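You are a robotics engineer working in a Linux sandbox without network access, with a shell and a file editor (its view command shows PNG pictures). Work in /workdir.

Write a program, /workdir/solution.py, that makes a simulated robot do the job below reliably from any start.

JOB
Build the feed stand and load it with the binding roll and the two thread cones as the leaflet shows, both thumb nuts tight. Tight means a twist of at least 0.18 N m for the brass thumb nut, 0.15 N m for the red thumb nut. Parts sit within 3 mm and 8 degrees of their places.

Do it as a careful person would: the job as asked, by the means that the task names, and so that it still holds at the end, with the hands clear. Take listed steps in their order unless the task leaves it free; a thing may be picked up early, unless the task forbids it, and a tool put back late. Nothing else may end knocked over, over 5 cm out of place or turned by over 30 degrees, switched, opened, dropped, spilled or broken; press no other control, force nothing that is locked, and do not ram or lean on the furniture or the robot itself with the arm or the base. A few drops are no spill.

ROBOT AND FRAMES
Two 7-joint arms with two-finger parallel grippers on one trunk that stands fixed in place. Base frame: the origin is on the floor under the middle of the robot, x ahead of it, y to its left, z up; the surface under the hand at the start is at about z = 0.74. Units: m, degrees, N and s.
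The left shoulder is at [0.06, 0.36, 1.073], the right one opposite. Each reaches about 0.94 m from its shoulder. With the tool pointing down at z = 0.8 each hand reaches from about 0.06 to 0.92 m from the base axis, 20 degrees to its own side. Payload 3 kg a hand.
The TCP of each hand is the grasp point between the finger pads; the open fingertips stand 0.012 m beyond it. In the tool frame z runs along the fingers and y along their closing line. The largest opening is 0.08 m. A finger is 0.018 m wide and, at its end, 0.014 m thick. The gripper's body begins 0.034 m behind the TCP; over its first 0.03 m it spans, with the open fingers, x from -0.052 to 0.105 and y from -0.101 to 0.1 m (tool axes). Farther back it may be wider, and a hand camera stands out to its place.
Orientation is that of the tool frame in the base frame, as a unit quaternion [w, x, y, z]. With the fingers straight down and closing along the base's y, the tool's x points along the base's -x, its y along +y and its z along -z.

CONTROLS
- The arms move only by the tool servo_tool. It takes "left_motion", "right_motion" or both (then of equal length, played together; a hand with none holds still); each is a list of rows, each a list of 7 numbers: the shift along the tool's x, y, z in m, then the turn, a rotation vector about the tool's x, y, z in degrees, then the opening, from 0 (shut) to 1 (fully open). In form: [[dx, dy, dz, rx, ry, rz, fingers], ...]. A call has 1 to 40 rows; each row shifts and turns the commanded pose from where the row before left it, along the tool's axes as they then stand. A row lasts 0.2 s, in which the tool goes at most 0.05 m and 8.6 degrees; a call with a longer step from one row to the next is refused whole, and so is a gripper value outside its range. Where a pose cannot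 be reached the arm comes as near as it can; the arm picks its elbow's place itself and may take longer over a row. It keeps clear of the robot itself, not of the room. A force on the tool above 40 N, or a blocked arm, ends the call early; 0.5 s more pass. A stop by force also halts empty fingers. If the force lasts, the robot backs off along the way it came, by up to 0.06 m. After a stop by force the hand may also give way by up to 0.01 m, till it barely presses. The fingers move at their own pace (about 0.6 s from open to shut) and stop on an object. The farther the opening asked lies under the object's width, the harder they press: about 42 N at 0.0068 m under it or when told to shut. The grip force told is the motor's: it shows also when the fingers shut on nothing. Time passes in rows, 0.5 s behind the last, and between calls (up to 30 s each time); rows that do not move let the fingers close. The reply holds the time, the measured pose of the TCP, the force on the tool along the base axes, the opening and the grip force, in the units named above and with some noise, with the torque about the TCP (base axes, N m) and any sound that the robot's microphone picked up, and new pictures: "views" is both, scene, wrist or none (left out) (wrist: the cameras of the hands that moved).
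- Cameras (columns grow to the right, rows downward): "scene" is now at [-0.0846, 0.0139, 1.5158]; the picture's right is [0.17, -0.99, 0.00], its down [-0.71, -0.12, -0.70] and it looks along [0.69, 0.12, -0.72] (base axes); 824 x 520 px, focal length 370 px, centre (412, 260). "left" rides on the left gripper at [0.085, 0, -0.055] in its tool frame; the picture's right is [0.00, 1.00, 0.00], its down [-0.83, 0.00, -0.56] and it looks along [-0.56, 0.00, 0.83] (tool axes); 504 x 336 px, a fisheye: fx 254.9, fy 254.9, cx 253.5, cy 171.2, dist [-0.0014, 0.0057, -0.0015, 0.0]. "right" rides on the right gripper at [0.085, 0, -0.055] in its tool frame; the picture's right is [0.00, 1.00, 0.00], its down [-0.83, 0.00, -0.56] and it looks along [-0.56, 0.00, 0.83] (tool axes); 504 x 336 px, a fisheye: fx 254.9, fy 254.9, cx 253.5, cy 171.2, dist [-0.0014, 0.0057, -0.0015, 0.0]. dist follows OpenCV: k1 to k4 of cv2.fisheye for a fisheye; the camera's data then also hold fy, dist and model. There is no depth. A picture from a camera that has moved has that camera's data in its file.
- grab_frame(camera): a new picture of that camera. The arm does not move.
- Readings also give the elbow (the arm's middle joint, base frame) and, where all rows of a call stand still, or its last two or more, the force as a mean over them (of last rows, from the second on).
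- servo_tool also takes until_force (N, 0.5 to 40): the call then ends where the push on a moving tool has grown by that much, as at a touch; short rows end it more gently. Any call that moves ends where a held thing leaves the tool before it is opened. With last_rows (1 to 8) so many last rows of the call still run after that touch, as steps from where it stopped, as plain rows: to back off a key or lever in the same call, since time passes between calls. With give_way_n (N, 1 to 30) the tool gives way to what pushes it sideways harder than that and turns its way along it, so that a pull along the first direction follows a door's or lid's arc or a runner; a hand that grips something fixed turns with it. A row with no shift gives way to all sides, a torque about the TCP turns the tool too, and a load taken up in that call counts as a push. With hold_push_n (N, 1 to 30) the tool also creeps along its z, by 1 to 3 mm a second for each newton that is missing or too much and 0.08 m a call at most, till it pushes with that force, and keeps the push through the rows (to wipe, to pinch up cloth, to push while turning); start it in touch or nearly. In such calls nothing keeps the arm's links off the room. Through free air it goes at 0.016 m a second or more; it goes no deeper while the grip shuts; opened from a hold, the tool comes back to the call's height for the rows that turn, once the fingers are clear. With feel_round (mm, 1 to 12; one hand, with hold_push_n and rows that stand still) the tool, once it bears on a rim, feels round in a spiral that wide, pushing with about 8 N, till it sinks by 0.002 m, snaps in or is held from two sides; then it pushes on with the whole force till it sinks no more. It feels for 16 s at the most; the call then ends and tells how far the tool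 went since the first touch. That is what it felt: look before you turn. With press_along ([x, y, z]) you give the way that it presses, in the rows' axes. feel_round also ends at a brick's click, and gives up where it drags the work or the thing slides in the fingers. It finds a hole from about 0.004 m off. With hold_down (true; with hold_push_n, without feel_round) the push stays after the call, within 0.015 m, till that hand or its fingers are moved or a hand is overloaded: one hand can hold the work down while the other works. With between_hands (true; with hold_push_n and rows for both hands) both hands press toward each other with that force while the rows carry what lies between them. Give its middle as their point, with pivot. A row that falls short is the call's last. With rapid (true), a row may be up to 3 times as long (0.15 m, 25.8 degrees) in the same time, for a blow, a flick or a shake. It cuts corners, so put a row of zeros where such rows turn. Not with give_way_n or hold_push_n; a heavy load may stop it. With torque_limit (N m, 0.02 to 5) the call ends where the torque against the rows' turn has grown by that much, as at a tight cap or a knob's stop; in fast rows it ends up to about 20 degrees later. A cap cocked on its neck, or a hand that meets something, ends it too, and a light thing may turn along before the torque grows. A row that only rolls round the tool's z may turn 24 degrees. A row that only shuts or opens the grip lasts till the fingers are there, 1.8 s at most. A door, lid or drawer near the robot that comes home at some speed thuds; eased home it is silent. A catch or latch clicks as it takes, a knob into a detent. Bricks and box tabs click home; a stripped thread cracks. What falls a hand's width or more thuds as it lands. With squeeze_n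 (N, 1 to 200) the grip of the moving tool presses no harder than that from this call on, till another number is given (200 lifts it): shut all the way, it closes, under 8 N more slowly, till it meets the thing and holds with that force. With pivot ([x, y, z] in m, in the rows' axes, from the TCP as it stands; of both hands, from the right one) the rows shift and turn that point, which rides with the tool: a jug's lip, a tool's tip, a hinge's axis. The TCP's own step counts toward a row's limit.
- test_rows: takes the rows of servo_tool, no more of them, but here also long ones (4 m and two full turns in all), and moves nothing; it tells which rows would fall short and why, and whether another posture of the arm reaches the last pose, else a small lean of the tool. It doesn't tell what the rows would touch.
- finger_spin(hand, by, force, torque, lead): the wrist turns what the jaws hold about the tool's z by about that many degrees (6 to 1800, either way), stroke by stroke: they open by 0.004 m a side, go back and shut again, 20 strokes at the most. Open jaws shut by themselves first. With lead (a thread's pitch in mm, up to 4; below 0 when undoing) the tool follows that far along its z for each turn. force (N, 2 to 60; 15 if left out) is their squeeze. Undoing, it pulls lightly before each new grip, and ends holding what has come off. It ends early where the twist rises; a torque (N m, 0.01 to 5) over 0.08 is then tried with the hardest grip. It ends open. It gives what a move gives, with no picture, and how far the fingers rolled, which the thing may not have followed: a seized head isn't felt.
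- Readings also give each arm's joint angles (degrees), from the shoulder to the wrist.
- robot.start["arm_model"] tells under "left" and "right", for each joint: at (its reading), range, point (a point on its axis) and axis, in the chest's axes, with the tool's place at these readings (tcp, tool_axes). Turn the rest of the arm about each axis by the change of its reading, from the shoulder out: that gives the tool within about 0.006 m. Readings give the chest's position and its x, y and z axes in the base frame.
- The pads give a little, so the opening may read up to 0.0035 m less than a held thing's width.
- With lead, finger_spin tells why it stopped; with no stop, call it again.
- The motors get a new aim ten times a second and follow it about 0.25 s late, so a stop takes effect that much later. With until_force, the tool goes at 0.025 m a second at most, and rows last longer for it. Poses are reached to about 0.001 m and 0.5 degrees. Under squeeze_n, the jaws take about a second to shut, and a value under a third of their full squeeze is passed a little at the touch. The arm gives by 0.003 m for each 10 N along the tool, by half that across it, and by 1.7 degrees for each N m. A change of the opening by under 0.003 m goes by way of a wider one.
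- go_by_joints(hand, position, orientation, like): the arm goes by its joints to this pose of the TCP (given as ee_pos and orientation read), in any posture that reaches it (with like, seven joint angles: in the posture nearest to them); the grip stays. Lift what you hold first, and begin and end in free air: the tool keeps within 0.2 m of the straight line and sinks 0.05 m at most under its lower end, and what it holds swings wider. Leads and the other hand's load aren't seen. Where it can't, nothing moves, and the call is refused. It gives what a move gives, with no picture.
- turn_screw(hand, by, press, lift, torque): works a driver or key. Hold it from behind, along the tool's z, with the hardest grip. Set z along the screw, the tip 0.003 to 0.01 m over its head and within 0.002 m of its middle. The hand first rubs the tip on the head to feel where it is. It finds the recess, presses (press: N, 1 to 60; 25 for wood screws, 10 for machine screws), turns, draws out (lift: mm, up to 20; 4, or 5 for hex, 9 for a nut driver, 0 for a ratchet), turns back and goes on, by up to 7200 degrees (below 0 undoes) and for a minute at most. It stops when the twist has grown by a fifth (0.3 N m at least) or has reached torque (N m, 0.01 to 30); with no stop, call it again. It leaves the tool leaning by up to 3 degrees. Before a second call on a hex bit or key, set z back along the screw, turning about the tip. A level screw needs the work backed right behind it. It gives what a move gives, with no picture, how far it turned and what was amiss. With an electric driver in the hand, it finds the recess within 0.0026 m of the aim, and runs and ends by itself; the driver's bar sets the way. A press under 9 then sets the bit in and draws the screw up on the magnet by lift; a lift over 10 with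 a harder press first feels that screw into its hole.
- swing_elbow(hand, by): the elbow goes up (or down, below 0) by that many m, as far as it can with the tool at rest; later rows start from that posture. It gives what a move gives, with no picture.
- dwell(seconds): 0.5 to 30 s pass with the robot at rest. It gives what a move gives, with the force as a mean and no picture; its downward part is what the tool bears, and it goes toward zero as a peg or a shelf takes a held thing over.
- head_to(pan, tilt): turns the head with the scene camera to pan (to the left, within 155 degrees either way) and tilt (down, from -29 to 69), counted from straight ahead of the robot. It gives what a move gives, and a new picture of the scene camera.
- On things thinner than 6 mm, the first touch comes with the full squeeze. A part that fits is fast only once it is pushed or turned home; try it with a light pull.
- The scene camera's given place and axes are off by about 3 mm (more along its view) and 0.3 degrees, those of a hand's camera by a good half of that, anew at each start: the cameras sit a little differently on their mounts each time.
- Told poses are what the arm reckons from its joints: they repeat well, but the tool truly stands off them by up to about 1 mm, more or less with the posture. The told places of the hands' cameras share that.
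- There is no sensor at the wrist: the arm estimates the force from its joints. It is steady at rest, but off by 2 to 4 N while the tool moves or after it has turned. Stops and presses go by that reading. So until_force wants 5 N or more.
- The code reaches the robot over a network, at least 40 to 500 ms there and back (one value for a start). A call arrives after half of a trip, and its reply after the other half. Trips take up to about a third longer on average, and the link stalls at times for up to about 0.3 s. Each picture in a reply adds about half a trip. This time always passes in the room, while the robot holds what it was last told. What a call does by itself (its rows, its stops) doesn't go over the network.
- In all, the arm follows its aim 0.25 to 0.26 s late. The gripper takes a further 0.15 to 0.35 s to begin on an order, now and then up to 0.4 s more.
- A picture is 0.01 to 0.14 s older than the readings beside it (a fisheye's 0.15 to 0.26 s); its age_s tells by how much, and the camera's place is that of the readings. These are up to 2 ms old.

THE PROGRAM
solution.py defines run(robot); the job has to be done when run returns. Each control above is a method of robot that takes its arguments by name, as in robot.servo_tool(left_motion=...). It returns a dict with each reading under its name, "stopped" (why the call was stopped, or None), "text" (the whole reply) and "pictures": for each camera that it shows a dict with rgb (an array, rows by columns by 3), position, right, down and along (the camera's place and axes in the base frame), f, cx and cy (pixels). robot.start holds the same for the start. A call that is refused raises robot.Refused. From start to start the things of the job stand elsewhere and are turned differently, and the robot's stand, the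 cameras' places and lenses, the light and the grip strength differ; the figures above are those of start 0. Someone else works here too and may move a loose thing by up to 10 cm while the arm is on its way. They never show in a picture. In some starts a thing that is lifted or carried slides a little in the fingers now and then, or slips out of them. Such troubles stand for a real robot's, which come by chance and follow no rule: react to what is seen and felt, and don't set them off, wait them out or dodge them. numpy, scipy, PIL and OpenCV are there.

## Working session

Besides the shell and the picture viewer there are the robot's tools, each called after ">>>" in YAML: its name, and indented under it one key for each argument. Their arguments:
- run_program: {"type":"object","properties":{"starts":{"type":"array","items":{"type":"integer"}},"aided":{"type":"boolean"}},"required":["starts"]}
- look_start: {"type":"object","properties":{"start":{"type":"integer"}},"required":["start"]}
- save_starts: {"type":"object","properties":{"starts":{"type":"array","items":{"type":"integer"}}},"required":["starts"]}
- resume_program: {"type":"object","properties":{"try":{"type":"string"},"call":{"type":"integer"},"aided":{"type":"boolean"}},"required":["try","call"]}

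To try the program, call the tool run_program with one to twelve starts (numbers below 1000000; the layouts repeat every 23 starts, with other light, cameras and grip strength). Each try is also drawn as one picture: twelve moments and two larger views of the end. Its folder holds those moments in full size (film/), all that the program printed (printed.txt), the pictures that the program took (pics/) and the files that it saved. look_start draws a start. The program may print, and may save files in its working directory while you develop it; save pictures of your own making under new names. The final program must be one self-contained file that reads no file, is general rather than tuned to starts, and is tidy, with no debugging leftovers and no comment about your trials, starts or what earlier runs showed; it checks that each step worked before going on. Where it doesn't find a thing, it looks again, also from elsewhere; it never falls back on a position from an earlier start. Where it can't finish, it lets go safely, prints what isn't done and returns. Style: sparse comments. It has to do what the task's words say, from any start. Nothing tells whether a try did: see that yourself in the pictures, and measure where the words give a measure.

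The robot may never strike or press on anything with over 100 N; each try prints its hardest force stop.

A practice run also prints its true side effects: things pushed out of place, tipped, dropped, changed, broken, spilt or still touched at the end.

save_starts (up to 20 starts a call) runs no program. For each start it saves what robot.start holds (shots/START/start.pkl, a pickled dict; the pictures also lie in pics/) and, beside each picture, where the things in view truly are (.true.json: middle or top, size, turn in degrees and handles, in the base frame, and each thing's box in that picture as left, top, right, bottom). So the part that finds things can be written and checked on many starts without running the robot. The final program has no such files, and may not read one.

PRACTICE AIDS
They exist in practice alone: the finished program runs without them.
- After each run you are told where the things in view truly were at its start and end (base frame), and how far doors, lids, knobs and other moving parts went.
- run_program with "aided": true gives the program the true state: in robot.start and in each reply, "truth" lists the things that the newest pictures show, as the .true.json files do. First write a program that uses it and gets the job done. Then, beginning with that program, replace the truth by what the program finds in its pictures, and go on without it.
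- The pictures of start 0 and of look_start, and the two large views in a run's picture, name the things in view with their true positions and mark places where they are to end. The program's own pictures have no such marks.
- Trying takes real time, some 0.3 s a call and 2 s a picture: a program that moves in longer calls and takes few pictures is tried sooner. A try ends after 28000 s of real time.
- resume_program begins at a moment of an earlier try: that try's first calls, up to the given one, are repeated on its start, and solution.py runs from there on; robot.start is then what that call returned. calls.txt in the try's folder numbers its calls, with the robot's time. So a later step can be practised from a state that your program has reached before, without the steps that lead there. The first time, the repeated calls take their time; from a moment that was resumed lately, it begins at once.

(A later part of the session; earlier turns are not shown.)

```bash
cd /workdir; cat src/c_vision.py src/e_arm.py
```

```text
# ---------------------------------------------------------------- pictures

TABLE_TOP, MAT_TOP = 740, 752
CAMERA_FROM_TOOL = np.array([0, -39.2, -93.3])  # in the camera's axes


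def hand_pieces(opening):
    """Corners of the fingers and the palm in the tool frame."""
    finger = np.array([(0, 12), (14, 12), (0, -6), (16, -6), (12, -34), (29, -24), (29, -34)], float)
    fingers = [np.array([(x, side * (opening / 2 + y), z) for y, z in finger for x in (-9.5, 9.5)]) for side in (-1, 1)]
    return fingers, [grid([-23, 23], [y, y + 17], [-34, -50]) for y in range(-102, 102, 17)]


def sample(image, pixels):
    flat = pixels.reshape(-1, pixels.shape[-2], 2).astype(np.float32)
    found = cv2.remap(image, flat[..., 0], flat[..., 1], cv2.INTER_LINEAR)
    return found.reshape(pixels.shape[:-1] + image.shape[2:])


class View:
    """A picture of a hand's camera, with its colours taken relative to the mat."""

    def __init__(self, picture, tool, opening, mount, mat_colour=None):
        u, _, v = np.linalg.svd(np.array([picture[k] for k in ('right', 'down', 'along')], float).T)
        self.told = pose(tool[:3, 3] + u @ v @ CAMERA_FROM_TOOL, u @ v)
        self.mount, self.tool, self.opening = mount, tool, opening
        self.focal, self.lens = np.array([picture['f'], picture['fy']]), picture['dist']
        self.centre = np.array([picture['cx'], picture['cy']]) - 0.5
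        rgb = np.asarray(picture['rgb'], np.float32)
        lit = cv2.circle(np.zeros(rgb.shape[:2], np.float32), self.centre.astype(int).tolist(), 272, 1, -1)
        lit[:3] = lit[-3:] = lit[:, :3] = lit[:, -3:] = 0
        fingers, palm = hand_pieces(opening)
        self.field = self.without(lit, [apply(tool, corners) for corners in palm], 5)
        self.clear = self.without(self.field, [apply(tool, corners) for corners in fingers], 5)
        logs = np.log(cv2.GaussianBlur(rgb, (0, 0), 0.8) + 8)
        self.mat_colour = self._mat_colour(logs, mat_colour)
        self.image = (cv2.GaussianBlur(rgb, (0, 0), 0.6) + 8) * np.exp(-self.mat_colour)
        self.colours = self._classes(logs - self.mat_colour)

    @property
    def camera(self):
        return self.told @ self.mount

    @property
    def eye(self):
        return self.camera[:3, 3]

    def project(self, points):
        camera = self.camera
        q = (points - camera[:3, 3]) @ camera[:3, :3]
        r = np.hypot(q[..., 0], q[..., 1]) + 1e-9
        a = np.arctan2(r, q[..., 2])
        bent = a * np.polyval([*self.lens[::-1], 1], a * a)
        return self.centre + self.focal * q[..., :2] * (bent / r)[..., None]

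    def rays(self):
        """Directions of every other pixel, in the camera's axes."""
        rows, columns = (np.arange(0.5, n, 2) for n in self.clear.shape)
        bent = (np.stack(np.meshgrid(columns, rows), -1) - self.centre) / self.focal
        a = np.linalg.norm(bent, axis=2, keepdims=True)
        return np.dstack([unit(bent) * np.sin(a), np.cos(a)])

    def slopes(self, points):
        """Pixels of the points, and how they move with each coordinate."""
        pixels = self.project(points[:, None] + 0.1 * np.eye(4, 3, -1))
        return pixels[:, 0], 10 * (pixels[:, 1:] - pixels[:, :1])

    def without(self, mask, bodies, border):
        mask = mask.copy()
        for corners in bodies:
            hull = cv2.convexHull(self.project(corners).astype(np.int32))
            cv2.fillConvexPoly(mask, hull, 0)
            cv2.polylines(mask, [hull], True, 0, border)
        return mask

    def shows(self, points):
        pixels, (x, y, z) = self.project(points), apply(inverse(self.tool), points).T
        before_fingers = (z < 30) & ((x > 10) | (abs(y) < self.opening / 2 - 1))
        return np.where(before_fingers, sample(self.field, pixels), sample(self.clear, pixels)) > 0.9

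    def _mat_colour(self, logs, before):
        spots = grid(np.arange(560, 870, 8.), np.arange(-340, 450, 8.), [MAT_TOP])
        spots = spots[self.shows(spots)]
        if len(spots) < 50:
            return before if before is not None else np.median(logs.reshape(-1, 3), 0)
        seen = sample(logs, self.project(spots))
        colour = np.median(seen, 0) if before is None else before
        for _ in range(3):
            off = seen - colour
            alike = (np.ptp(off, axis=1) < 0.07) & (abs(off[:, 1]) < 0.45)
            if alike.sum() > 30:
                colour = np.median(seen[alike], 0)
        return colour

    def _classes(self, logs):
        red, blue, light = logs[..., 0] - logs[..., 1], logs[..., 2] - logs[..., 1], logs.max(2)

        def near(r, b, reach):
            return ramp(np.hypot(red - r, blue - b), 1.25 * reach, 0.75 * reach)

        grey = near(0.02, 0.03, 0.16)
        plain = (near(0, 0, 0.04) * (abs(light) < 0.4) * self.clear).astype(np.float32)
        around = cv2.blur(plain * light, (71, 71)) / (cv2.blur(plain, (71, 71)) + 0.03)
        mat = near(0, 0, 0.11) * ramp(abs(light - around), 0.35, 0.15)
        blue_base, wood = near(-0.21, 0.25, 0.17), near(0.23, -0.23, 0.17)
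        maps = [ramp(red, 0.5, 0.7) * ramp(blue, -0.45, -0.3),
                near(0.52, -0.7, 0.25),
                ramp(blue, -0.45, -0.65) * ramp(red + 0.5 * blue, 0.15, 0.0),
                ramp(red, -0.2, -0.35) * ramp(blue, -0.05, -0.2),
                blue_base,
                wood,
                ramp(light, -0.5, -0.75) * near(0.02, 0.05, 0.3),
                grey * ramp(light - around + 3 * red, 0.1, 0.3),
                near(0.045, 0.11, 0.075) * ramp(light, -0.8, -0.55),
                mat,
                np.full_like(red, 0.5)]
        return np.vstack(maps).astype(np.float32)

    def colour(self, pixels, classes):
        """How well the pixels match their colour classes."""
        rows = np.clip(pixels[..., 1], 0, len(self.clear) - 1) + classes * len(self.clear)
        return sample(self.colours, np.stack([pixels[..., 0], rows], -1))

    def features(self, shape, T, others, kind='outline'):
        """The shape's outline or surface points that this picture shows, in the base frame."""
        rows = getattr(shape, kind)(apply(inverse(T), self.eye))
        count = len(rows)
        rows[:, :3] = apply(T, rows[:, :3])
        for k in range(3, rows.shape[1] - 1, 3):
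            rows[:, k:k + 3] = rows[:, k:k + 3] @ T[:3, :3].T
        if count:
            rows = rows[self.shows(rows[:, :3]) & ~hidden(rows[:, :3], self.eye, others)]
        return rows, len(rows) / max(count, 1)


def edge_frames(view, rows):
    """Pixels, slopes and image normals of outline points, and which of them border the body."""
    pixels, slopes = view.slopes(rows[:, :3])
    run = unit(np.einsum('ni,nij->nj', rows[:, 3:6], slopes))
    normals = run[:, ::-1] * [1, -1]
    outward = dot(normals, np.einsum('ni,nij->nj', rows[:, 6:9], slopes))
    return pixels, slopes, normals * np.where(outward < 0, -1, 1)[:, None], outward != 0


def likeness(shape, T, views, others, shifts=np.zeros((1, 3))):
    """How well the shape matches the pictures at each shift of its pose, from 0 to about 1."""
    total, weight = np.zeros(len(shifts)), 0.1
    for view in views:
        rows, share = view.features(shape, T, others)
        if share < 0.2 or len(rows) < 8:
            continue
        rows = rows[::len(rows) // 100 + 1]
        pixels, slopes, normals, rim = edge_frames(view, rows)
        pixels = pixels + np.einsum('si,nij->snj', shifts, slopes)
        inner, outer = pixels - 1.5 * normals, pixels + 1.5 * normals
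        step = np.linalg.norm(np.sqrt(sample(view.image, inner)) - np.sqrt(sample(view.image, outer)), axis=2)
        step = ramp(step, 0.03, 0.2)
        border = np.where(rows[:, 9] == ANY, 0.7 * step, view.colour(inner, rows[:, 9]) - view.colour(outer, rows[:, 9]))
        skin, _ = view.features(shape, T, others, 'surface')
        skin, filled = skin[skin[:, 6] != ANY], step
        if len(skin):
            pixels, slopes = view.slopes(skin[:, :3])
            filled = view.colour(pixels + np.einsum('si,nij->snj', shifts, slopes), skin[:, 6])
        score = step.mean(1) + (border * rim).sum(1) / max(rim.sum(), 1) + filled.mean(1)
        trust = share * min(1, 250 / np.linalg.norm(T[:3, 3] - view.eye))
        total, weight = total + trust * score / 2.5, weight + trust
    return total / weight


def search(shape, T, views, others, shifts):
    scores = likeness(shape, T, views, others, shifts)
    return scores.max(), shifted(T, shifts[scores.argmax()])


def edge_offsets(view, rows, window):
    """How far the nearest fitting edge lies from each outline point, in pixels along its normal."""
    pixels, slopes, normals, rim = edge_frames(view, rows)
    steps = np.arange(-window - 2, window + 2.01, 0.5)
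    line = pixels[:, None] + steps[:, None] * normals[:, None]
    aside = (normals[:, ::-1] * [1, -1])[:, None]
    profile = sum(sample(view.image, line + k * aside) for k in (-1, 0, 1)) / 3
    slope = np.linalg.norm(profile[:, 4:-2] - profile[:, 2:-4], axis=2)
    own = view.colour(line, rows[:, 9:])
    inner, outer = own[:, :-6], own[:, 6:]
    fitting = 0.15 + np.where(rim[:, None], inner * (1 - 0.7 * outer), inner * outer)
    steps = steps[3:-3]
    peaks = np.zeros(slope.shape, bool)
    peaks[:, 1:-1] = (slope[:, 1:-1] >= slope[:, 2:]) & (slope[:, 1:-1] > slope[:, :-2])
    contrast = slope / np.sqrt(profile[:, 3:-3].mean(2) + 0.01) / 2
    best = (peaks * np.sqrt(contrast) * fitting * np.exp(-(steps / window) ** 2)).argmax(1).clip(1, len(steps) - 2)
    n = np.arange(len(rows))
    before, peak, after = (slope[n, best + k] for k in (-1, 0, 1))
    offsets = steps[best] + (0.25 * (before - after) / np.minimum(before - 2 * peak + after, -1e-6)).clip(-0.5, 0.5)
    weights = peaks[n, best] * ramp(contrast[n, best], 0.012, 0.06) * ramp(fitting[n, best], 0.1, 0.5) * np.where(rim, 1, 0.5)
    return offsets, weights, np.einsum('nij,nj->ni', slopes, normals)


def support(shape, T, views, others):
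    """How much edge lies on the outline beyond what chance would give, as a share of the shape's edge points."""
    total = 0
    for view in views:
        rows, _ = view.features(shape, T, others)
        if len(rows):
            offsets, weights, _ = edge_offsets(view, rows, 2)
            total += (weights * np.exp(-(offsets / 0.7) ** 2) - 0.12).sum()
    return total / len(shape.edges) / len(views)


def refine(shape, T, views, others, spread, about=None, mount=None, windows=(4, 3, 2, 2, 1.5)):
    """Fits the pose to the edges in the pictures, and with it the camera's mount if one is given.

    spread: how far the pose may be off along and round the axes of the frame `about`.
    Also gives the share of edges that fit.
    """
    about = pose(apply(T, UP * shape.height / 2)) if about is None else about
    spread = np.r_[spread, [1.5, 1.5, 2, 0.25, 0.25, 0.25] if mount is not None else []]
    prior, moved, share = np.diag(1 / np.maximum(spread, 1e-3) ** 2), np.zeros(len(spread)), 0
    for window in windows:
        found = []
        for view in views:
            rows, _ = view.features(shape, T, others)
            if len(rows) >= 8:
                offsets, weights, by_place = edge_offsets(view, rows, window)
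                frames = [(about, 1)] + [(view.camera, -1)] * (mount is not None)
                found.append(np.column_stack([offsets, weights] + [
                    sign * by @ frame[:3, :3] for frame, sign in frames
                    for by in (by_place, np.radians(np.cross(rows[:, :3] - frame[:3, 3], by_place)))]))
        if not found:
            return T, 0
        offsets, weights, by = np.split(np.vstack(found), [1, 2], axis=1)
        change = np.zeros(len(spread))
        for _ in range(6):
            misses = offsets - by @ change[:, None]
            trust = weights / (1 + (misses / (0.25 * window)) ** 2)
            change = np.linalg.solve(by.T @ (trust * by) + prior, (by.T @ (trust * offsets))[:, 0] - prior @ moved)
        share = np.mean((abs(misses) < 0.8) & (weights > 0.1))
        moved += change
        T = about @ pose(change[:3], turn(*change[3:6])) @ inverse(about) @ T
        about = shifted(about, about[:3, :3] @ change[:3])
        if mount is not None:
            mount[:] = mount @ pose(change[6:9], turn(*change[9:]))
    return T, share

# ---------------------------------------------------------------- arms

class Trouble(Exception):
    """A step did not go as planned."""


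def packed(low, high, radius):
    """Spheres that fill a box."""
    lines = [np.linspace(a + radius, b - radius, int(np.ceil((b - a - 2 * radius) / (1.4 * radius))) + 1)
             for a, b in zip(low, high)]
    return grid(*lines, [radius + 0.5])


HAND = np.vstack([packed((-22, -101, -68), (22, 101, -34), 10), packed((-29, -101, -110), (29, 101, -60), 22),
                  packed((-54, -19, -82), (-26, 19, -42), 12), packed((22, -21, -100), (108, 21, -40), 14),
                  grid([0], [0], [-140, -190, -240], [56])])
REST_JOINTS, LINK_BEADS = [7, 2, -8, 114, 0, 64, -1], 9


def hand_beads(opening):
    z = np.array([9.5, 4, -2, -9, -16, -23, -30])
    inner, outer = np.interp(z, [-34, -6], [12, 0]) + 2.5, np.interp(z, [-24, -6, 12], [29, 16, 14]) - 2.5
    finger = [(x, opening / 2 + y, h, 2.5) for h, *ys in zip(z, inner, outer) for y in ys for x in (-6.5, 0, 6.5)]
    return np.vstack([finger, np.multiply(finger, [1, -1, 1, 1]), HAND])


def carried(tools, beads):
    places = beads[:, :3] @ tools[:, :3, :3].transpose(0, 2, 1) + tools[:, None, :3, 3]
    return np.dstack([places, np.broadcast_to(beads[:, 3], places.shape[:2])])


def tool_at(place, yaw=0.):
    return pose(place, turn(z=yaw) @ DOWN)


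class Arm:
    def __init__(self, robot, side):
        self.robot, self.side, self.sign = robot, side, 1 if side == 'left' else -1
        self.shoulder = np.array([60, 360 * self.sign, 1073.])
        self.rest = tool_at((590, 370 * self.sign, 1120))
        self.mount, self.mat_colour = np.eye(4), None
        self.held = self.hold = self.grip_width = None
        self.bumps = []
        self.read(robot.start)
        self.opening = self.width

    def read(self, reply):
        self.reply, self.width = reply, 1000 * reply[self.side + '_opening']
        axes = Rotation.from_quat(np.roll(reply[self.side + '_orientation'], -1)).as_matrix()
        self.tool = pose(1000 * np.array(reply[self.side + '_ee_pos']), axes)
        self.force, self.moment, self.joints = (np.array(reply[self.side + name]) for name in ('_ft_force', '_moment', '_joint angles'))
        if self.held:
            self.held.T = self.tool @ self.hold

    def posture(self, tools):
        """For an arm in one plane with the tool: wrist, direction of the forearm, last joint, and a cost of the reach."""
        along = tools[:, :3, 2]
        knuckle = tools[:, :3, 3] - 210 * along
        across = unit(np.cross(along, knuckle - self.shoulder))
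        ahead = np.cross(across, along)
        wrist = knuckle - 88 * ahead
        line, stretch = unit(wrist - self.shoulder), np.linalg.norm(wrist - self.shoulder, axis=1)
        droop = 0.211 + np.arccos(np.clip((stretch ** 2 + 393 ** 2 - 327 ** 2) / (2 * stretch * 393), -1, 1))[:, None]
        forearm = np.cos(droop) * line + np.sin(droop) * np.cross(line, across)
        roll = -np.degrees(np.arctan2(dot(ahead, tools[:, :3, 1]), -dot(ahead, tools[:, :3, 0])))
        roll = (roll + 45 * self.sign + 180) % 360 - 180
        bend = angle(line, along) - np.degrees(droop[:, 0]) - 20 * ramp(stretch, 680, 620)
        twist = angle(across, unit(np.cross(line, UP)))
        wound = abs(roll) + 25 * ramp(twist, 20, 55)
        over = -self.sign * tools[:, 1, 3]
        cost = (ramp(stretch, 675, 715) + ramp(bend, 15, 0) + ramp(twist, 15, 55) + ramp(wound, 100, 148) / 2
                + ramp(over, 120, 260))
        for bump in self.bumps:
            alike = (tools[:, :3, :3] * bump[:3, :3]).sum((1, 2)) > 2.75
            cost += 4 * (alike & (np.linalg.norm(tools[:, :3, 3] - bump[:3, 3], axis=1) < 70))
        within = (stretch < 715) & (bend > 0) & (twist < 55) & (wound < 148) & (over < 260)
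        return wrist, forearm, roll - 45 * self.sign, np.where(within, cost, np.inf)

    def beads(self, tools, opening):
        """Spheres round the hand, wrist, forearm and elbow at each of these poses. Rolling the hand swings the elbow."""
        wrist, forearm, roll, _ = self.posture(tools)
        inward = self.sign * unit(np.cross(wrist - self.shoulder, -tools[:, :3, 2]))
        links = [np.c_[wrist - back * forearm + aside * inward, 66 + 25 * abs(inward[:, 2])]
                 for back, aside in grid([0, 70, 140, 210], [0, 68])]
        elbow = wrist - 384 * forearm
        elbow[:, 1] -= 0.003 * (elbow[:, 0] - self.shoulder[0]) * roll
        links.append(np.c_[elbow, np.full(len(tools), 115)])
        return np.hstack([carried(tools, hand_beads(opening)), np.stack(links, 1)])

    def coordinates(self, T):
        """Place, lean and yaw, with the yaw counted within the range of the last joint."""
        lean = swing(-UP, T[:3, 2])
        yaw = heading((turn(*-lean) @ T[:3, :3] @ DOWN)[:, 0])
        near = heading(T[:3, 3] - self.shoulder) + self.posture(T[None])[2][0]
        return np.r_[T[:3, 3], lean[:2], (yaw - near + 180) % 360 - 180 + near]

    def line(self, start, end, step=45.):
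        a, b = self.coordinates(start), self.coordinates(end)
        degrees = 8 - max(np.hypot(*a[3:5]), np.hypot(*b[3:5])) / 40
        count = int(max(np.linalg.norm((b - a)[:3]) / step, np.linalg.norm((b - a)[3:]) / degrees)) + 1
        return [pose(q[:3], turn(*q[3:5]) @ turn(z=q[5]) @ DOWN) for q in np.linspace(a, b, count + 1)[1:]]

    def call(self, control, **arguments):
        try:
            self.read(getattr(self.robot, control)(**arguments))
        except self.robot.Refused as reason:
            raise Trouble(f'the {self.side} arm refused a move: {reason}')

    @property
    def swivel(self):
        """How far the elbow has drifted round from where the last joint's angle would have it."""
        return abs(self.joints[2] + 0.18 * self.joints[6] - REST_JOINTS[2])

    def unswivel(self):
        self.call('go_by_joints', hand=self.side, position=list(self.rest[:3, 3] / 1000), orientation=[0, 0, 1, 0],
                  like=REST_JOINTS)
        log('follow', self, [self.rest], {})

    def follow(self, poses, views='none', **options):
        """Runs through the poses, one row each. Tells whether it got to the end without a stop."""
        while poses:
            part, poses = poses[:40], poses[40:]
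            changes = [inverse(a) @ b for a, b in zip([self.tool] + part, part)]
            rows = [[*map(float, c[:3, 3] / 1000), *map(float, Rotation.from_matrix(c[:3, :3]).as_rotvec(degrees=True)),
                     float(np.clip(self.opening / 80, 0, 1))] for c in changes]
            self.call('servo_tool', **{self.side + '_motion': rows}, views='none' if poses else views, **options)
            log('follow', self, part, options)
            if self.held and ('left the tool' in str(self.reply['stopped']) or self.width < self.grip_width - 7):
                thing, self.held = self.held, None
                thing.lose()
                raise Trouble(f'the {thing.name} slipped out of the fingers')
            if self.reply['stopped']:
                return False
        return True

    def move(self, *ends, step=45., look=False):
        """Goes through free air, and takes a picture at the end if asked to."""
        poses = []
        for start, end in zip((self.tool,) + ends, ends):
            poses += self.line(start, end, step) + [end]
        through = self.follow(poses + poses[-1:] * 2 * look, 'wrist' if look else 'none')
        if not through or np.linalg.norm(self.tool[:3, 3] - ends[-1][:3, 3]) > 8:
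            self.bumps.append(self.tool)
            raise Trouble(f'the {self.side} arm ' + ('fell short' if through else 'was stopped'))
        return self.view(self.reply) if look else None

    def feel(self, end, step, force):
        """Goes slowly toward a pose until it touches something. Tells how much of the way is left."""
        self.follow(self.line(self.tool, end, step), until_force=force)
        return np.linalg.norm(self.tool[:3, 3] - end[:3, 3])

    def roll(self, by, rate, pitch=0., rests=0):
        """Turns the hand about its own axis, sinking as on a thread."""
        angles = np.linspace(0, by, int(np.ceil(abs(by) / rate)) + 1)[1:]
        poses = [raised(spun(self.tool, a), -pitch * a / 360) for a in angles]
        self.follow(poses + poses[-1:] * rests)

    def fingers(self, opening, **options):
        self.opening = opening
        self.follow([self.tool] * 3, **options)

    def view(self, reply):
        view = View(reply['pictures'][self.side], self.tool, self.width, self.mount, self.mat_colour)
        self.mat_colour = view.mat_colour
        log('view', self, view)
        return view
```

```bash
cd /workdir; cat src/d_bench.py
```

```text
# ---------------------------------------------------------------- the bench

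KIT = ['yellow flange', 'white flange', 'roll', 'red cone', 'pad', 'pad', 'washer', 'plate', 'plate', 'mast', 'black cone',
       'roller', 'guide', 'holder', 'holder', 'brass nut', 'red nut', 'pin', 'pin', 'spring']
STANDS = {'pin': 'cup', 'mast': 'block', **dict.fromkeys(['washer', 'roller', 'spring', 'plate', 'pad', 'guide'], 'peg')}

# What to look for: colour, radius and height of a blob.
CUES = {
    'yellow flange': [(YELLOW, 60, 5)], 'white flange': [(WHITE, 60, 5)], 'roll': [(BLACK, 48, 15)],
    'red cone': [(RED, 24, 15), (RED, 20, 45)], 'black cone': [(BLACK, 24, 15), (BLACK, 20, 45)],
    'pad': [(ORANGE, 25, 12)], 'washer': [(RED, 25, 8)], 'plate': [(BLACK, 30, 10)], 'roller': [(GREEN, 10, 18)],
    'guide': [(BLACK, 11, 18)], 'holder': [(WHITE, 14, 28), (WHITE, 14, 10)], 'brass nut': [(YELLOW, 15, 7)],
    'red nut': [(RED, 12, 6)], 'spring': [(WOOD, 8, 4), (STEEL, 8, 10)],
    'pin': [(WOOD, 10, 12)], 'mast': [(WOOD, 13, 22)],
}
RODS = ('pin', 'mast')

# The furniture, from the middle of the mat's foot.
MAT_HALF, BASE_HALF = np.array([168, 439]), np.array([75, 170])
TABLE_FRONT, TABLE_BACK, TABLE_HALF = -195, 380, 507
LEAFLET_FOOT, LEAFLET_LEAN, LEAFLET_HALF, LEAFLET_TOP = 181, 0.56, 214, 266
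WALL, DOOR_FRAME = 540, (-145, 510)
LETTERING = (-71, -130, 0), (-55, -10, 20)  # on the base


class Thing:
    def __init__(self, name, T=None):
        self.name, self.shape, self.T = name, SHAPES[name], T
        self.standing, self.seated, self.goal, self.last, self.misses = name in STANDS, False, None, None, []

    def lose(self, mistaken=False):
        if self.T is not None:
            self.last = self.middle
            self.misses += [self.middle] * mistaken
        self.T, self.seated, self.goal = None, False, None

    def doubt(self, T):
        """How much less to trust a sighting at a place where the thing was sought in vain."""
        return 0.3 * any(apart(miss, apply(T, UP * self.shape.height / 2)) < 12 for miss in self.misses)

    @property
    def look(self):
        return self.shape + SHAPES[STANDS[self.name]] if self.standing else self.shape

    @property
    def middle(self):
        return apply(self.T, UP * self.shape.height / 2)

    @property
    def lying(self):
        return self.T is not None and 60 < tilt(self.T) < 120

    @property
    def fair(self):
        """The least likeness at which it counts as seen."""
        return 0.36 if self.name in (*RODS, 'spring') else 0.45 if self.name == 'holder' else 0.5

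    @property
    def sure(self):
        return self.fair + 0.22


def box_distance(points, T, low, high):
    q = apply(inverse(T), points)
    return np.linalg.norm(np.maximum(np.maximum(low - q, q - high), 0), axis=-1)


def first(pair):
    return pair[0]


def nearest(views, place, count):
    showing = [view for view in views if view.shows(np.array([place]))[0]]
    return sorted(showing, key=lambda view: np.linalg.norm(view.eye - place))[:count]


def sheen(place, views):
    """How much of the surroundings of a place looks like steel."""
    points = place + grid([-4, 0, 4], [-4, 0, 4], [0, 4])
    return np.mean([view.colour(view.project(points), STEEL).mean() for view in nearest(views, place, 3)] or [0])


class Bench:
    """What is known of the table and the things on it."""

    def __init__(self):
        self.base, self.mat = Thing('base'), None
        self.parts, self.stands = [Thing(name) for name in KIT], []

    def things(self, *but):
        return [t for t in [self.base] + self.parts + self.stands if t.T is not None and t not in but]

    def screens(self, *but):
        """Cylinders that hide what is behind them."""
        return np.vstack([np.zeros((0, 5))] + [t.shape.columns(t.T) for t in self.things(*but)]) - [0, 0, 0, 0, 1.5]

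    def move_base(self, T):
        change = T @ inverse(self.base.T)
        for thing in [self.base] + [part for part in self.parts if part.goal]:
            thing.T = change @ thing.T

    def stack(self, post):
        return [post] + [part for part in self.parts if part.goal and part.goal.host is post]

    def move_post(self, post, T):
        change = T @ inverse(post.T)
        for thing in self.stack(post):
            thing.T = change @ thing.T

    def lift(self, thing):
        if thing.standing:
            self.stands, thing.standing = self.stands + [Thing(STANDS[thing.name], thing.T)], False

    @contextmanager
    def supposing(self, moves):
        stands, before = self.stands, [(thing, thing.T, thing.standing) for thing in moves]
        for thing, T in moves.items():
            self.lift(thing)
            thing.T = T
        yield
        self.stands = stands
        for thing, T, standing in before:
            thing.T, thing.standing = T, standing

    def inside_mat(self, place):
        """How far a place lies inside the mat's edge, and the way out there."""
        q = apply(inverse(self.mat), place)[:2]
        k = np.argmin(MAT_HALF - abs(q))
        return MAT_HALF[k] - abs(q[k]), self.mat[:3, k] * np.sign(q[k])

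    @property
    def free_y(self):
        """How far to the left a hand can roll without nearing the wall."""
        return self.mat[1, 3] + WALL - 135

    def on_base(self, points, margin=0):
        return (abs(apply(inverse(self.base.T), points)[..., :2]) < BASE_HALF + margin).all(-1)

    def ground_distance(self, points):
        return np.minimum.reduce([
            box_distance(points, self.mat, [TABLE_FRONT, -TABLE_HALF, -60], [TABLE_BACK, TABLE_HALF, 0]),
            box_distance(points, self.mat, [*-MAT_HALF, 0], [*MAT_HALF, MAT_TOP - TABLE_TOP]),
            box_distance(points, self.base.T, [*-BASE_HALF, 0], [*BASE_HALF, 12])])

    def wall_distance(self, points):
        x, y, z = np.moveaxis(apply(inverse(self.mat), points), -1, 0)
        before = (LEAFLET_FOOT + LEAFLET_LEAN * z - x) / np.hypot(1, LEAFLET_LEAN)
        leaflet = np.linalg.norm(np.maximum([before, abs(y + 4) - LEAFLET_HALF, z - LEAFLET_TOP], 0), axis=0)
        return np.minimum.reduce([leaflet, WALL - y, np.hypot(*np.maximum([x - DOOR_FRAME[0], DOOR_FRAME[1] - y], 0))])

    def room(self, beads, things):
        """How far each set of spheres (x, y, z, radius) keeps from these things, up to 40."""
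        flat = beads.reshape(-1, 4)
        gaps = np.full(len(flat), 40.)
        for thing in things:
            shape = thing.look
            near = np.flatnonzero((flat[:, 2] - flat[:, 3] < shape.columns(thing.T)[:, 4].max() + 40)
                                  & (apart(flat.T, thing.middle) < np.hypot(shape.radius, shape.height / 2) + flat[:, 3] + 40))
            if len(near):
                gaps[near] = np.minimum(gaps[near], shape.distance(apply(inverse(thing.T), flat[near, :3])) - flat[near, 3])
        return gaps.reshape(beads.shape[:-1]).min(-1)

    def open_ground(self, view):
        """The pixels that look at the table, with no known part in the way."""
        camera = inverse(self.mat) @ view.camera
        eye, rays = camera[:3, 3], view.rays() @ camera[:3, :3].T
        x, y, _ = np.moveaxis(eye - rays * eye[2] / np.minimum(rays[..., 2:], -1e-3), -1, 0)
        ground = (x > TABLE_FRONT) & (x < TABLE_BACK) & (abs(y) < TABLE_HALF)
        facing = np.array([1, 0, -LEAFLET_LEAN])
        _, y, z = np.moveaxis(eye + rays * (LEAFLET_FOOT - eye @ facing) / np.maximum(rays @ facing, 1e-3)[..., None], -1, 0)
        ground &= (abs(y + 4) > LEAFLET_HALF + 4) | (z < -5)
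        known = [apply(thing.T, thing.look.edges[:, :3]) for thing in self.things(self.base, *self.stands) if thing.name != 'guide']
        return view.without(view.clear * cv2.resize(ground.astype(np.float32), view.clear.shape[::-1]), known, 3)

    def chart(self, views, colour, height):
        """Places 2.5 mm apart at a height over the mat, and how well the pictures agree on an unexplained colour there."""
        xs, ys = np.arange(TABLE_FRONT, 280, 2.5), np.arange(-TABLE_HALF, TABLE_HALF, 2.5)
        spots = apply(self.mat, grid(xs, ys, [height + MAT_TOP - TABLE_TOP])).reshape(len(xs), len(ys), 3)
        total, weight = 0, 0.3
        for view in views:
            pixels = view.project(spots)
            trust = sample(self.open_ground(view), pixels) * np.minimum(1, 300 / np.linalg.norm(spots - view.eye, axis=2)) ** 2
            total, weight = total + trust * view.colour(pixels, colour), weight + trust
        return spots, total / weight * ((colour != STEEL) | (box_distance(spots, self.base.T, *LETTERING) > 0))

    def streak(self, thing, views):
        """How clear the best streak of steel as long as this rod is, and the rod's pose if it lay there."""
        (spots, seen), found = self.chart(views, STEEL, 8), []
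        for a in range(0, 180, 2):
            along, across = (grid(*[np.arange(-125, 126, 2.5)] * 2, [0]) @ turn(z=a))[:, :2].T
            bar = (ramp(abs(along) - thing.shape.height / 2, 1, -1) * ramp(abs(across), 6, 3)).reshape(101, 101)
            fits = cv2.filter2D(seen, -1, (bar - cv2.GaussianBlur(bar, (0, 0), 5)) / bar.sum())
            axes = self.mat[:3, :3] @ turn(z=a) @ turn(y=90)
            found.append((fits.max(), thing.shape.rested(spots.reshape(-1, 3)[fits.argmax()], axes, MAT_TOP)))
        return max(found, key=first)

    def hints(self, thing, views, count):
        """The places where the pictures agree best on an unexplained blob of the thing's colour."""
        if thing.last is not None:
            yield thing.last
        for colour, radius, height in CUES[thing.name]:
            spots, seen = self.chart(views, colour, height)
            possible = self.wall_distance(spots) > radius / 2
            if thing.standing:
                inside = box_distance(spots, self.mat, [*(12 - MAT_HALF), 0], [*(MAT_HALF - 12), 100]) == 0
                possible &= inside & ~self.on_base(spots, 20)
                seen *= possible
            elif colour == WOOD:
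                continue
            seen = cv2.GaussianBlur(seen, (0, 0), radius / 5) - 0.7 * cv2.GaussianBlur(seen, (0, 0), radius / 1.5)
            for x, y, r, _, _ in self.screens(*self.stands):
                possible &= apart(spots.T, (x, y)).T > r + 2
            for _ in range(count):
                place = spots[np.unravel_index(np.where(possible, seen, -1).argmax(), seen.shape)]
                possible &= apart(spots.T, place).T > 1.3 * radius + 8
                yield place

    def attitudes(self, thing, place):
        """Ways in which a thing may rest at a place, each with its levels: the usual ones, then the rare ones."""
        shape = thing.shape
        headings = [heading(self.mat[:3, 0]) + a for a in ([0] if shape.round else [0, -10, 10])]
        depth, out = self.inside_mat(place)
        levels = [TABLE_TOP] * int(depth < 10) + [MAT_TOP] * int(depth > -15) + [MAT_TOP + 12] * int(self.on_base(place, 15))
        usual, rare = [(turn(z=a), levels) for a in headings], []
        if thing.name in RODS and thing.lying:
            ends = [turn(z=heading(thing.T[:3, 2]) + end) for end in ([0] if shape.round else [0, 180])]
            return [[(end @ turn(y=90 + lean), levels) for lean in leans] for end in ends for leans in ([0], [-8, -4, 4, 8])]
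        if thing.standing or thing.name in RODS:
            return [usual]
        columns = self.screens(thing)
        gaps = apart(columns.T, place) - columns[:, 2]
        levels += sorted(columns[(gaps < 10) & (columns[:, 2] > 7), 4] + 1.5)[-1:]
        if min(gaps, default=np.inf) < shape.radius + shape.height / 2 or self.on_base(place, shape.radius):
            rare += [(turn(z=a) @ turn(y=lean), levels[:2]) for a in range(0, 360, 45)
                     for lean in [12, 25, 45] + [78] * int(shape.height > shape.radius)]
        if abs(depth) < shape.radius + shape.height / 3:
            leans = (10,) if shape.radius > 40 else (12, 25, 45)
            usual += [(turn(*np.cross(UP, out) * a), [TABLE_TOP, TABLE_TOP + 3]) for a in leans]
        if shape.height > 0.8 * shape.radius:
            rare += [(turn(z=a) @ turn(y=90 + shape.taper), levels) for a in range(0, 360, 12 if shape.height > 60 else 30)]
        if not shape.round:
            rare += [(turn(z=a), levels) for a in range(20, 350, 10)]
        return [usual, rare + [(turn(z=a) @ turn(x=180), levels) for a in headings]]

    def match(self, thing, place, views, attitudes):
        """The best of these attitudes near a place: its likeness and pose."""
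        shape, others, views = thing.look, self.screens(thing), nearest(views, place, 6)
        line, tried = np.arange(-4, 5) * np.clip(shape.radius / 6, 2.5, 4), []
        for axes, levels in attitudes:
            shifts = grid(line, line, np.subtract(levels, levels[0]))
            tried.append(search(shape, shape.rested(place, axes, levels[0]), views, others, shifts))
        found = []
        for _, T in sorted(tried, key=first, reverse=True)[:3]:
            _, T = search(shape, T, views, others, grid(line, line, [0]))
            lean = 6 if 1 < tilt(T) < 60 else 2 if thing.name in RODS and 1 < tilt(T) % 90 < 89 else 0.3
            T, _ = refine(shape, T, views, others, [4, 4, 1 + lean / 3, lean, lean, 8], windows=(4, 3, 2, 2))
            score = likeness(shape, T, views, others)[0] * self.possible(thing, T)
            if thing.name == 'spring' and not thing.standing:
                score *= ramp(sheen(apply(T, UP * shape.height / 2), views), 0.1, 0.4)
            found.append((score, T))
        return max(found, key=first)

    def possible(self, thing, T):
        others, middle = self.things(thing, *self.stands), apply(T, UP * thing.shape.height / 2)
        core = min(thing.shape.radius, thing.shape.height / 2, 7) - 2
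        return (self.room(np.array([[*middle, core]]), others) > 0 and self.wall_distance(middle) > thing.shape.radius / 3
                and thing.shape.distance(apply(inverse(T), [other.middle for other in others])).min() > 2
                and (self.inside_mat(T[:3, 3])[0] > 10 or not thing.standing))

    def settle(self, thing, T):
        """Takes a pose as measured, but lays a rod flat that seems to lie nearly so."""
        thing.T = T
        if thing.name in RODS and thing.lying:
            level = MAT_TOP + 12 * self.on_base(thing.middle) if self.inside_mat(thing.middle)[0] > 0 else TABLE_TOP
            flat = thing.shape.rested(thing.middle, turn(z=heading(T[:3, 2])) @ turn(y=90), level)
            if apply(T, [[0, 0, 0], UP * thing.shape.height])[:, 2].max() < flat[2, 3] + 4.5:
                thing.T = flat

    def sightings(self, thing, views):
        """Likeness and pose of what may be the thing, the likelier first."""
        if thing.name in RODS and not thing.standing:
            clear, thing.T = self.streak(thing, views)
            found = [self.match(thing, thing.middle, views, ways) for ways in self.attitudes(thing, thing.middle) if clear > 0.2]
            log('streak', clear, [f[0] for f in found])
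            thing.T = None
            yield max(found, key=first, default=(0, None))
        for place in self.hints(thing, views, 4):
            found = []
            for attitudes in self.attitudes(thing, place):
                found.append(self.match(thing, place, views, attitudes))
                if found[-1][0] > thing.sure and thing.name != 'holder':
                    break
            yield max(found, key=first)

    def find(self, thing, views):
        """Searches the pictures for a thing, first in its stand if it has one."""
        thing.T, standing = None, thing.standing
        for thing.standing in [True, False] if standing else [False]:
            found = []
            for score, T in self.sightings(thing, views):
                if score > thing.fair:
                    found.append((score - thing.doubt(T), T))
                    if found[-1][0] > thing.sure:
                        break
            if found:
                score, T = max(found, key=first)
                self.settle(thing, T)
                return score
        thing.standing = standing
        return 0
```

```bash
cd /workdir; cat src/f_plan.py
```

```text
# ---------------------------------------------------------------- planning

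# Width between the fingers, squeeze, and grips: height on the part and how far it lies beyond the grasp point.
GRASPS = {
    'washer': (50, 15, [(2, 6), (3, 10.5)]), 'pad': (50.6, 12, [(4, 5), (5, 9.5)]), 'plate': (60, 20, [(4, 5), (5, 9.5)]),
    'white flange': (38, 25, [(9, 8), (11.5, 8.5)]), 'yellow flange': (30, 25, [(10, 6.5), (13, 8)]),
    'roller': (16, 20, [(16, 2)]), 'spring': (16, 12, [(8, 6)]), 'roll': (30, 40, [(25, 0)]),
    'brass nut': (31, 20, [(7.5, 8), (10.5, 9.5)]), 'red nut': (25, 20, [(7.5, 8), (10.5, 9.5)]),
    'pin': (8, 25, [(70, 0), (50, 9.5)]), 'mast': (12, 40, [(158, 0), (115, 6)]), 'guide': (20, 25, [(19, 2)]),
    'holder': (29, 20, [(33, 0), (29, 4), (36, 6)]), 'red cone': (37, 25, [(80, 0), (62, 0)]), 'black cone': (37, 25, [(80, 0), (62, 0)]),
}
PITCHES = (0, 10, 18, 26, 33, 39, 45, 53, 62, 70, 77, 90, 100, 110, 117, 124, 135)
FINGER_ROOM, HOVER, ROLL_WALL, ROLL_ASIDE, HUB_HEIGHT = 11, 50, 33, 14, 12

Grip = namedtuple('Grip', 'tool width opening cost')
Plan = namedtuple('Plan', 'cost arm thing grip tool goal')
NO_PLAN = Plan(np.inf, *[None] * 5)


class Goal:
    """A place for a part, given in the frame of its host. The part meets its post `entry` above that place."""

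    def __init__(self, host, offset, entry=0., kind='mat', step=None):
        self.host, self.offset, self.entry, self.kind, self.step = host, offset, entry, kind, step

    @property
    def T(self):
        return self.host.T @ self.offset if self.host else self.offset

    @property
    def seat(self):
        return raised(self.T, -HUB_HEIGHT * (self.kind == 'hub'))

    def height(self, thing):
        return thing.T[2, 3] - self.seat[2, 3]


def spins(thing, lying=False):
    """The turns that leave a part as it is, or that the fingers undo if it lies."""
    step = {'guide': 360, 'mast': 10 if lying else 90}.get(thing.name, 10)
    turns = [pose(axes=turn(z=a)) for a in range(0, 360, step)]
    if lying and thing.name in ('pin', 'spring'):
        turns += [pose(UP * thing.shape.height, turn(x=180)) @ T for T in turns]
    return np.array(turns)


def grips(thing):
    width, _, heights = GRASPS[thing.name]
    lying, room, found = thing.lying, FINGER_ROOM + 7 * thing.lying, []
    if lying:
        shares = (0.5, 0.62, 0.75, 0.36, 0.22) if thing.name == 'mast' else (0.5, 0.28)
        heights = heights * (thing.name != 'mast') + [(share * thing.shape.height, 8) for share in shares]
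    for rank, (height, beyond) in enumerate(heights):
        for pitch, yaw in grid(sorted({*PITCHES, *np.negative(PITCHES)}), [0, 180] if thing.name == 'guide' else [0]):
            for aside in (-ROLL_WALL, ROLL_WALL) if thing.name == 'roll' else [0]:
                lean = np.radians(abs(abs(pitch) - tilt(thing.T)))
                if lean < (0.55 if thing.name == 'mast' and lying else 1):
                    least = 12 - (width / 2 - 1.8 - 9 * np.sin(lean)) / np.cos(lean) if lying else 0
                    tool = pose(UP * height, turn(z=yaw) @ turn(y=pitch) @ DOWN) @ pose((0, aside, -max(beyond, least)))
                    found.append(Grip(tool, width, width + room, 0.3 * rank + abs(pitch) / 20 + 0.3 * (pitch != 0)))
    if lying and thing.shape.height < 60:
        length = thing.shape.height
        found.append(Grip(pose(UP * length / 2, turn(x=90)) @ pose((0, 0, -4)), length, length + room, 3))
    return sorted(found, key=lambda grip: grip.cost)


def way_out(T):
    return T[:3, 2] if tilt(T) < 60 else UP


def backed(tools, by):
    tools = tools.copy()
    tools[:, :3, 3] += by
    return tools


def crowding(gaps, least, enough):
    return np.where(gaps < least, np.inf, 3 * ramp(gaps, enough, least) ** 2)


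class Planner:
    """Chooses arms, grips and ways that are in reach and touch nothing."""

    def __init__(self, bench, arms):
        self.bench, self.arms = bench, arms

    def gaps(self, beads, *but):
        walls = (self.bench.wall_distance(beads[..., :3]) - beads[..., 3]).min(-1)
        return np.minimum(self.bench.room(beads, self.bench.things(*but)), walls)

    def ground(self, beads):
        return (self.bench.ground_distance(beads[..., :3]) - beads[..., 3]).min(-1)

    def strain(self, arm, tools, opening, *but):
        """The cost of being at these poses."""
        beads = arm.beads(tools, opening)
        return arm.posture(tools)[3] + crowding(self.gaps(beads, *but), 2.5, 12) + crowding(self.ground(beads), 1.5, 3)

    def picking(self, arm, thing, grip):
        """The cost and tool pose of the best way to take a thing with this grip."""
        tools, opening = thing.T @ spins(thing, thing.lying) @ grip.tool, grip.opening
        costs = arm.posture(tools)[3]
        leaning = 8 < tilt(thing.T) < 60
        for back in [*np.outer([0, 12, 28, 50, 80], way_out(thing.T)), *np.outer([20, 45] * int(leaning), UP)]:
            left = np.flatnonzero(costs < np.inf)
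            if len(left):
                poses = backed(tools[left], back)
                costs[left] = np.maximum(costs[left], self.strain(arm, poses, opening, thing))
                if thing.name != 'roll':
                    costs[left[self.bench.room(arm.beads(poses, opening), [thing]) < 1.2]] = np.inf
        return grip.cost + costs.min(), tools[costs.argmin()]

    def placing(self, arm, thing, tool, width, goal):
        """The cost, the part's pose from the goal, and the height to let go at, for a tool posed so on the part."""
        turns = spins(thing)
        if goal.kind == 'hub':
            toward = unit(tool[:3, 1] * dot(tool[:3, 1], tool[:3, 3]) * [1, 1, 0])
            turns = np.vstack([turns @ pose(3 * toward + side * ROLL_ASIDE * np.cross(UP, toward)) for side in (-1, 1)])
        tools, opening = goal.T @ turns @ tool, width + FINGER_ROOM
        costs, heights = arm.posture(tools)[3], np.zeros(len(tools))
        if goal.kind == 'thread' and angle(tool[:3, 2], -UP) > 3:
            return np.inf, None, 0
        left, but = np.flatnonzero(costs < np.inf), [thing] + [self.bench.base] * (goal.kind == 'hub')
        while len(left):
            beads = arm.beads(backed(tools[left], heights[left, None] * UP), opening)
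            short = np.maximum(2 - self.gaps(beads, *but), 0.5 - self.ground(beads))
            left, short = left[short > 0], short[short > 0]
            heights[left] += np.maximum(short, 1.5)
            costs[heights > max(goal.entry - 10, 0)] = np.inf
            left = left[costs[left] < np.inf]
        for back in (9, 25, 50, goal.entry + HOVER):
            left = np.flatnonzero(costs < np.inf)
            if len(left):
                poses = backed(tools[left], np.minimum(heights[left, None] + back, goal.entry + HOVER) * UP)
                costs[left] = np.maximum(costs[left], self.strain(arm, poses, opening, *but))
        if goal.kind == 'hub':
            costs += self.strain(arm, goal.T @ np.array([pusher(T[:3, 3], 60) for T in turns]), 60, thing)
        if goal.kind == 'thread':
            costs += abs(arm.posture(tools)[2] + 45 * arm.sign - 120) / 60
        costs += heights / 30
        return costs.min(), turns[costs.argmin()], heights[costs.argmin()]

    def direct(self, thing, goal, picks, limit=np.inf):
        """The best plan that takes a thing to a goal in one go. picks keeps what was worked out for taking it."""
        best = NO_PLAN._replace(cost=limit)
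        for k, grip in enumerate(grips(thing)):
            for arm in self.arms:
                if grip.cost < best.cost - 0.3:
                    if (arm, k) not in picks:
                        picks[arm, k] = self.picking(arm, thing, grip)
                    cost, tool = picks[arm, k]
                    if cost < best.cost:
                        cost += self.placing(arm, thing, grip.tool, grip.width, goal)[0]
                    if cost < best.cost:
                        best = Plan(cost, arm, thing, grip, tool, goal)
        return best if best.arm else NO_PLAN

    def spots(self, thing, toward):
        """Free places on the mat for a part, the best first."""
        bench = self.bench
        places = apply(bench.mat, grid(np.arange(-140, 101, 10), np.arange(-400, 401, 10), [MAT_TOP - TABLE_TOP]))
        columns = bench.screens(thing)
        room = (np.linalg.norm(places[:, None, :2] - columns[:, :2], axis=2) - columns[:, 2]).min(1)
        room = np.minimum(room, box_distance(places, bench.base.T, [*-BASE_HALF, 0], [*BASE_HALF, 12])) - thing.shape.radius
        edge = np.array([bench.inside_mat(place)[0] for place in places]) - thing.shape.radius
        costs = crowding(room, 15, 50) + crowding(edge, 3, 20) + apart(places.T, toward) / 150
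        for _ in range(5):
            if costs.min() < np.inf:
                place = places[costs.argmin()]
                yield Goal(None, pose(place, bench.mat[:3, :3])), crowding(room[costs.argmin()], 15, 50)
                costs[apart(places.T, place) < 70] = np.inf

    def layings(self, arm):
        """Tool poses that bring the held part down on the mat in any attitude, the best first."""
        thing, ends = arm.held, []
        for spot, _ in self.spots(thing, arm.tool[:3, 3]):
            for share, yaw in grid([0, 0.5, 1], [0, 45, -45, 90, -90]):
                axes = turn(z=yaw) @ turn(*share * swing(arm.tool[:3, 2], -UP)) @ thing.T[:3, :3]
                T = thing.shape.rested(spot.T[:3, 3], axes, MAT_TOP)
                cost = self.strain(arm, raised(T @ inverse(arm.hold), 10)[None], arm.grip_width + FINGER_ROOM, thing)[0]
                ends.append((cost + self.footing(thing, T) + abs(yaw) / 90, T @ inverse(arm.hold)))
        return [end for cost, end in sorted(ends, key=first)[:3] if cost < np.inf]

    def footing(self, thing, T):
        """The cost of leaving a part at this pose: it should keep off the others and the mat's edge, and not fall far."""
        axis = np.c_[apply(T, np.linspace(0, thing.shape.height, 9)[:, None] * UP), np.full(9, thing.shape.radius)]
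        edge = min(self.bench.inside_mat(place)[0] for place in axis[:, :3])
        if self.bench.on_base(axis[:, :3], thing.shape.radius + 5).any():
            return np.inf
        return crowding(self.gaps(axis, thing), 5, 25) + crowding(edge, -15, 15) + (axis[4, 2] - MAT_TOP) / 20

    def plan(self, thing, goal, depth=2):
        """The next move for a part: to its goal, or to a place from where it is easier to handle."""
        picks = {}
        best = self.direct(thing, goal, picks)
        detour = 8 if thing.name in (*RODS, 'guide', 'spring') else 2.5

        def better(stop, extra, depth):
            plan = self.direct(thing, stop, picks, best.cost - extra) if extra < best.cost else NO_PLAN
            if plan.arm:
                with self.bench.supposing({thing: stop.T}):
                    plan = plan._replace(cost=plan.cost + extra + self.plan(thing, goal, depth).cost)
            return min(best, plan, key=first)

        if depth and best.cost > detour + 0.5:
            for toward in [goal.T] + [arm.rest for arm in self.arms if thing.lying]:
                for stop, cost in self.spots(thing, toward[:3, 3]):
                    best = better(stop, detour + cost, 0)
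        if depth > 1 and best.cost > detour + 11 and thing.lying:
            for stop, cost in self.spots(thing, thing.middle - [280, 0, 0]):
                for yaw in (90, -90, 60, -60, 120, -120, 30, -30, 0):
                    T = thing.shape.rested(stop.T[:3, 3], turn(z=yaw) @ turn(y=90 + thing.shape.taper), MAT_TOP)
                    if best.cost > 2 * detour + 14:
                        best = better(Goal(None, T), detour + cost + self.footing(thing, T), 1)
        return best

    def takes(self, thing):
        """All ways to take a thing, with no goal for it."""
        for grip in grips(thing):
            for arm in self.arms:
                cost, tool = self.picking(arm, thing, grip)
                yield Plan(cost, arm, thing, grip, tool, None)

    def graspable(self, thing, moves):
        """Whether a thing could be taken once parts had been moved to these poses, or away."""
        with self.bench.supposing(moves):
            return any(plan.cost < 5 + 3 * thing.lying + plan.grip.cost for plan in self.takes(thing))

    def aside(self, thing, needed, moves):
        """A plan that sets a thing down before the base so that the needed one can be taken."""
        picks = {}
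        for stop, _ in self.spots(thing, apply(self.bench.base.T, [-BASE_HALF[0] - 45, 0, 0])):
            plan = self.direct(thing, stop, picks)
            if plan.arm and self.graspable(needed, {**moves, thing: stop.T}):
                return plan
        return min([NO_PLAN, *self.takes(thing)], key=first) if thing.lying else NO_PLAN

    def clearing(self, thing, loose):
        """A plan that moves one of the fewest parts that keep the hand from a thing."""
        away = {part: None for part in loose if apart(part.middle, thing.middle) < 300}
        if not self.graspable(thing, away):
            return NO_PLAN
        for part in sorted(away, key=lambda part: -apart(part.middle, thing.middle)):
            fewer = {other: None for other in away if other is not part}
            if self.graspable(thing, fewer):
                away = fewer
        return min([NO_PLAN] + [self.aside(part, thing, away) for part in away], key=first)

    def next_move(self, things, goal):
        """The move for one of these like parts, or first for a part that is in its way or would be shut in by it."""
        loose = [part for part in self.bench.parts if not part.seated and part.T is not None and part not in things]
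        for part in loose:
            if self.bench.on_base(apply(part.T, np.outer([0, 0.5, 1], UP * part.shape.height))).any() and not part.goal:
                if (rescue := self.aside(part, part, {})).arm:
                    return rescue
        plan = min((self.plan(thing, goal) for thing in things), key=first)
        if plan.cost > 9:
            plan = min([plan] + [self.clearing(thing, loose) for thing in things], key=first)
        if not plan.arm:
            return min([NO_PLAN] + [plan for thing in things for plan in self.takes(thing)], key=first)
        for part in loose if plan.goal is goal else ():
            if apart(part.middle, goal.T[:3, 3]) < 250 and not part.standing and not self.graspable(part, {plan.thing: goal.T}):
                if (rescue := self.aside(part, part, {plan.thing: goal.T})).arm:
                    return rescue
        return plan

    def lookout(self, arm, tool, out):
        """A pose from which the camera sees the place of a grasp from another side."""
        choices = grid([70, 110, 150], [70, -70, 40, -40, 0])
        tools = np.array([spun(shifted(tool, back * out), roll) for back, roll in choices])
        beads = arm.beads(tools, 80)
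        costs = arm.posture(tools)[3] + crowding(self.gaps(beads), 2.5, 30) + (choices[:, 0] - abs(choices[:, 1])) / 40
        return tools[costs.argmin()]

    def vantage(self, goal):
        """An arm and a pose for a close look at a post."""
        top = 180 if goal.step.name == 'mast' else 85 if goal.step.name == 'pin' else goal.entry
        choices = grid([60, 90, 130], range(0, 360, 20))
        tools = np.array([tool_at(goal.T[:3, 3] + UP * (top + back), yaw) for back, yaw in choices])
        costs = [self.strain(arm, tools, 80) + choices[:, 0] / 30 for arm in self.arms]
        k, n = np.unravel_index(np.argmin(costs), np.shape(costs))
        return self.arms[k], tools[n]

    def route(self, arm, end):
        """The lowest arch to a pose that keeps clear of all that is known and over any loose part, if need be off the wall."""
        start, best = arm.tool, (-np.inf, None)
        load = arm.held and np.c_[apply(arm.hold, arm.held.shape.edges[::5, :3]), np.ones(len(arm.held.shape.edges[::5]))]
        near = apart(start[:3, 3], end[:3, 3]) < 40
        limits = [np.inf] + [self.bench.free_y] * int(max(start[1, 3], end[1, 3]) > self.bench.free_y)
        for height, limit in grid(np.arange(min(start[2, 3], end[2, 3]) - 30 * near, 1120, 15), limits):
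            tops = [raised(T, max(height - T[2, 3], 0)) for T in (start, end)]
            corners = [start, tops[0], *[shifted(T, [0, min(limit - T[1, 3], 0), 0]) for T in tops], tops[1], end]
            corners = [b for a, b in zip(corners, corners[1:]) if not np.allclose(a, b)] or [end]
            poses = np.array([start] + sum([arm.line(a, b, 20) for a, b in zip([start] + corners, corners)], []))
            hand, links = np.split(arm.beads(poses, max(arm.opening, arm.width)), [-LINK_BEADS], axis=1)
            if arm.held:
                hand = np.hstack([hand, carried(poses, load)])
            away = np.minimum(*[apart(poses[:, :3, 3].T, T[:3, 3]) for T in (start, end)])
            if (hand[away > 30, :, 2] < 855).any() or np.isinf(arm.posture(poses)[3][away > 30]).any():
                continue
            spare = min((gaps - np.minimum(min(gaps[0], gaps[-1], 20) - 1 + away, 20)).min()
                        for gaps in (self.gaps(hand, arm.held), self.gaps(links, arm.held)))
            best = max(best, (spare, corners), key=first)
            if spare >= 0:
                break
        if best[0] < -14:
            raise Trouble(f'no clear way for the {arm.side} arm')
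        return best[1]


def pusher(aside, distance):
    """The open hand, from the top of the hub, behind a roll that lies so far aside."""
    return tool_at(distance * unit(aside * [1, 1, 0]) + UP * 16, heading(aside) + 180)
```

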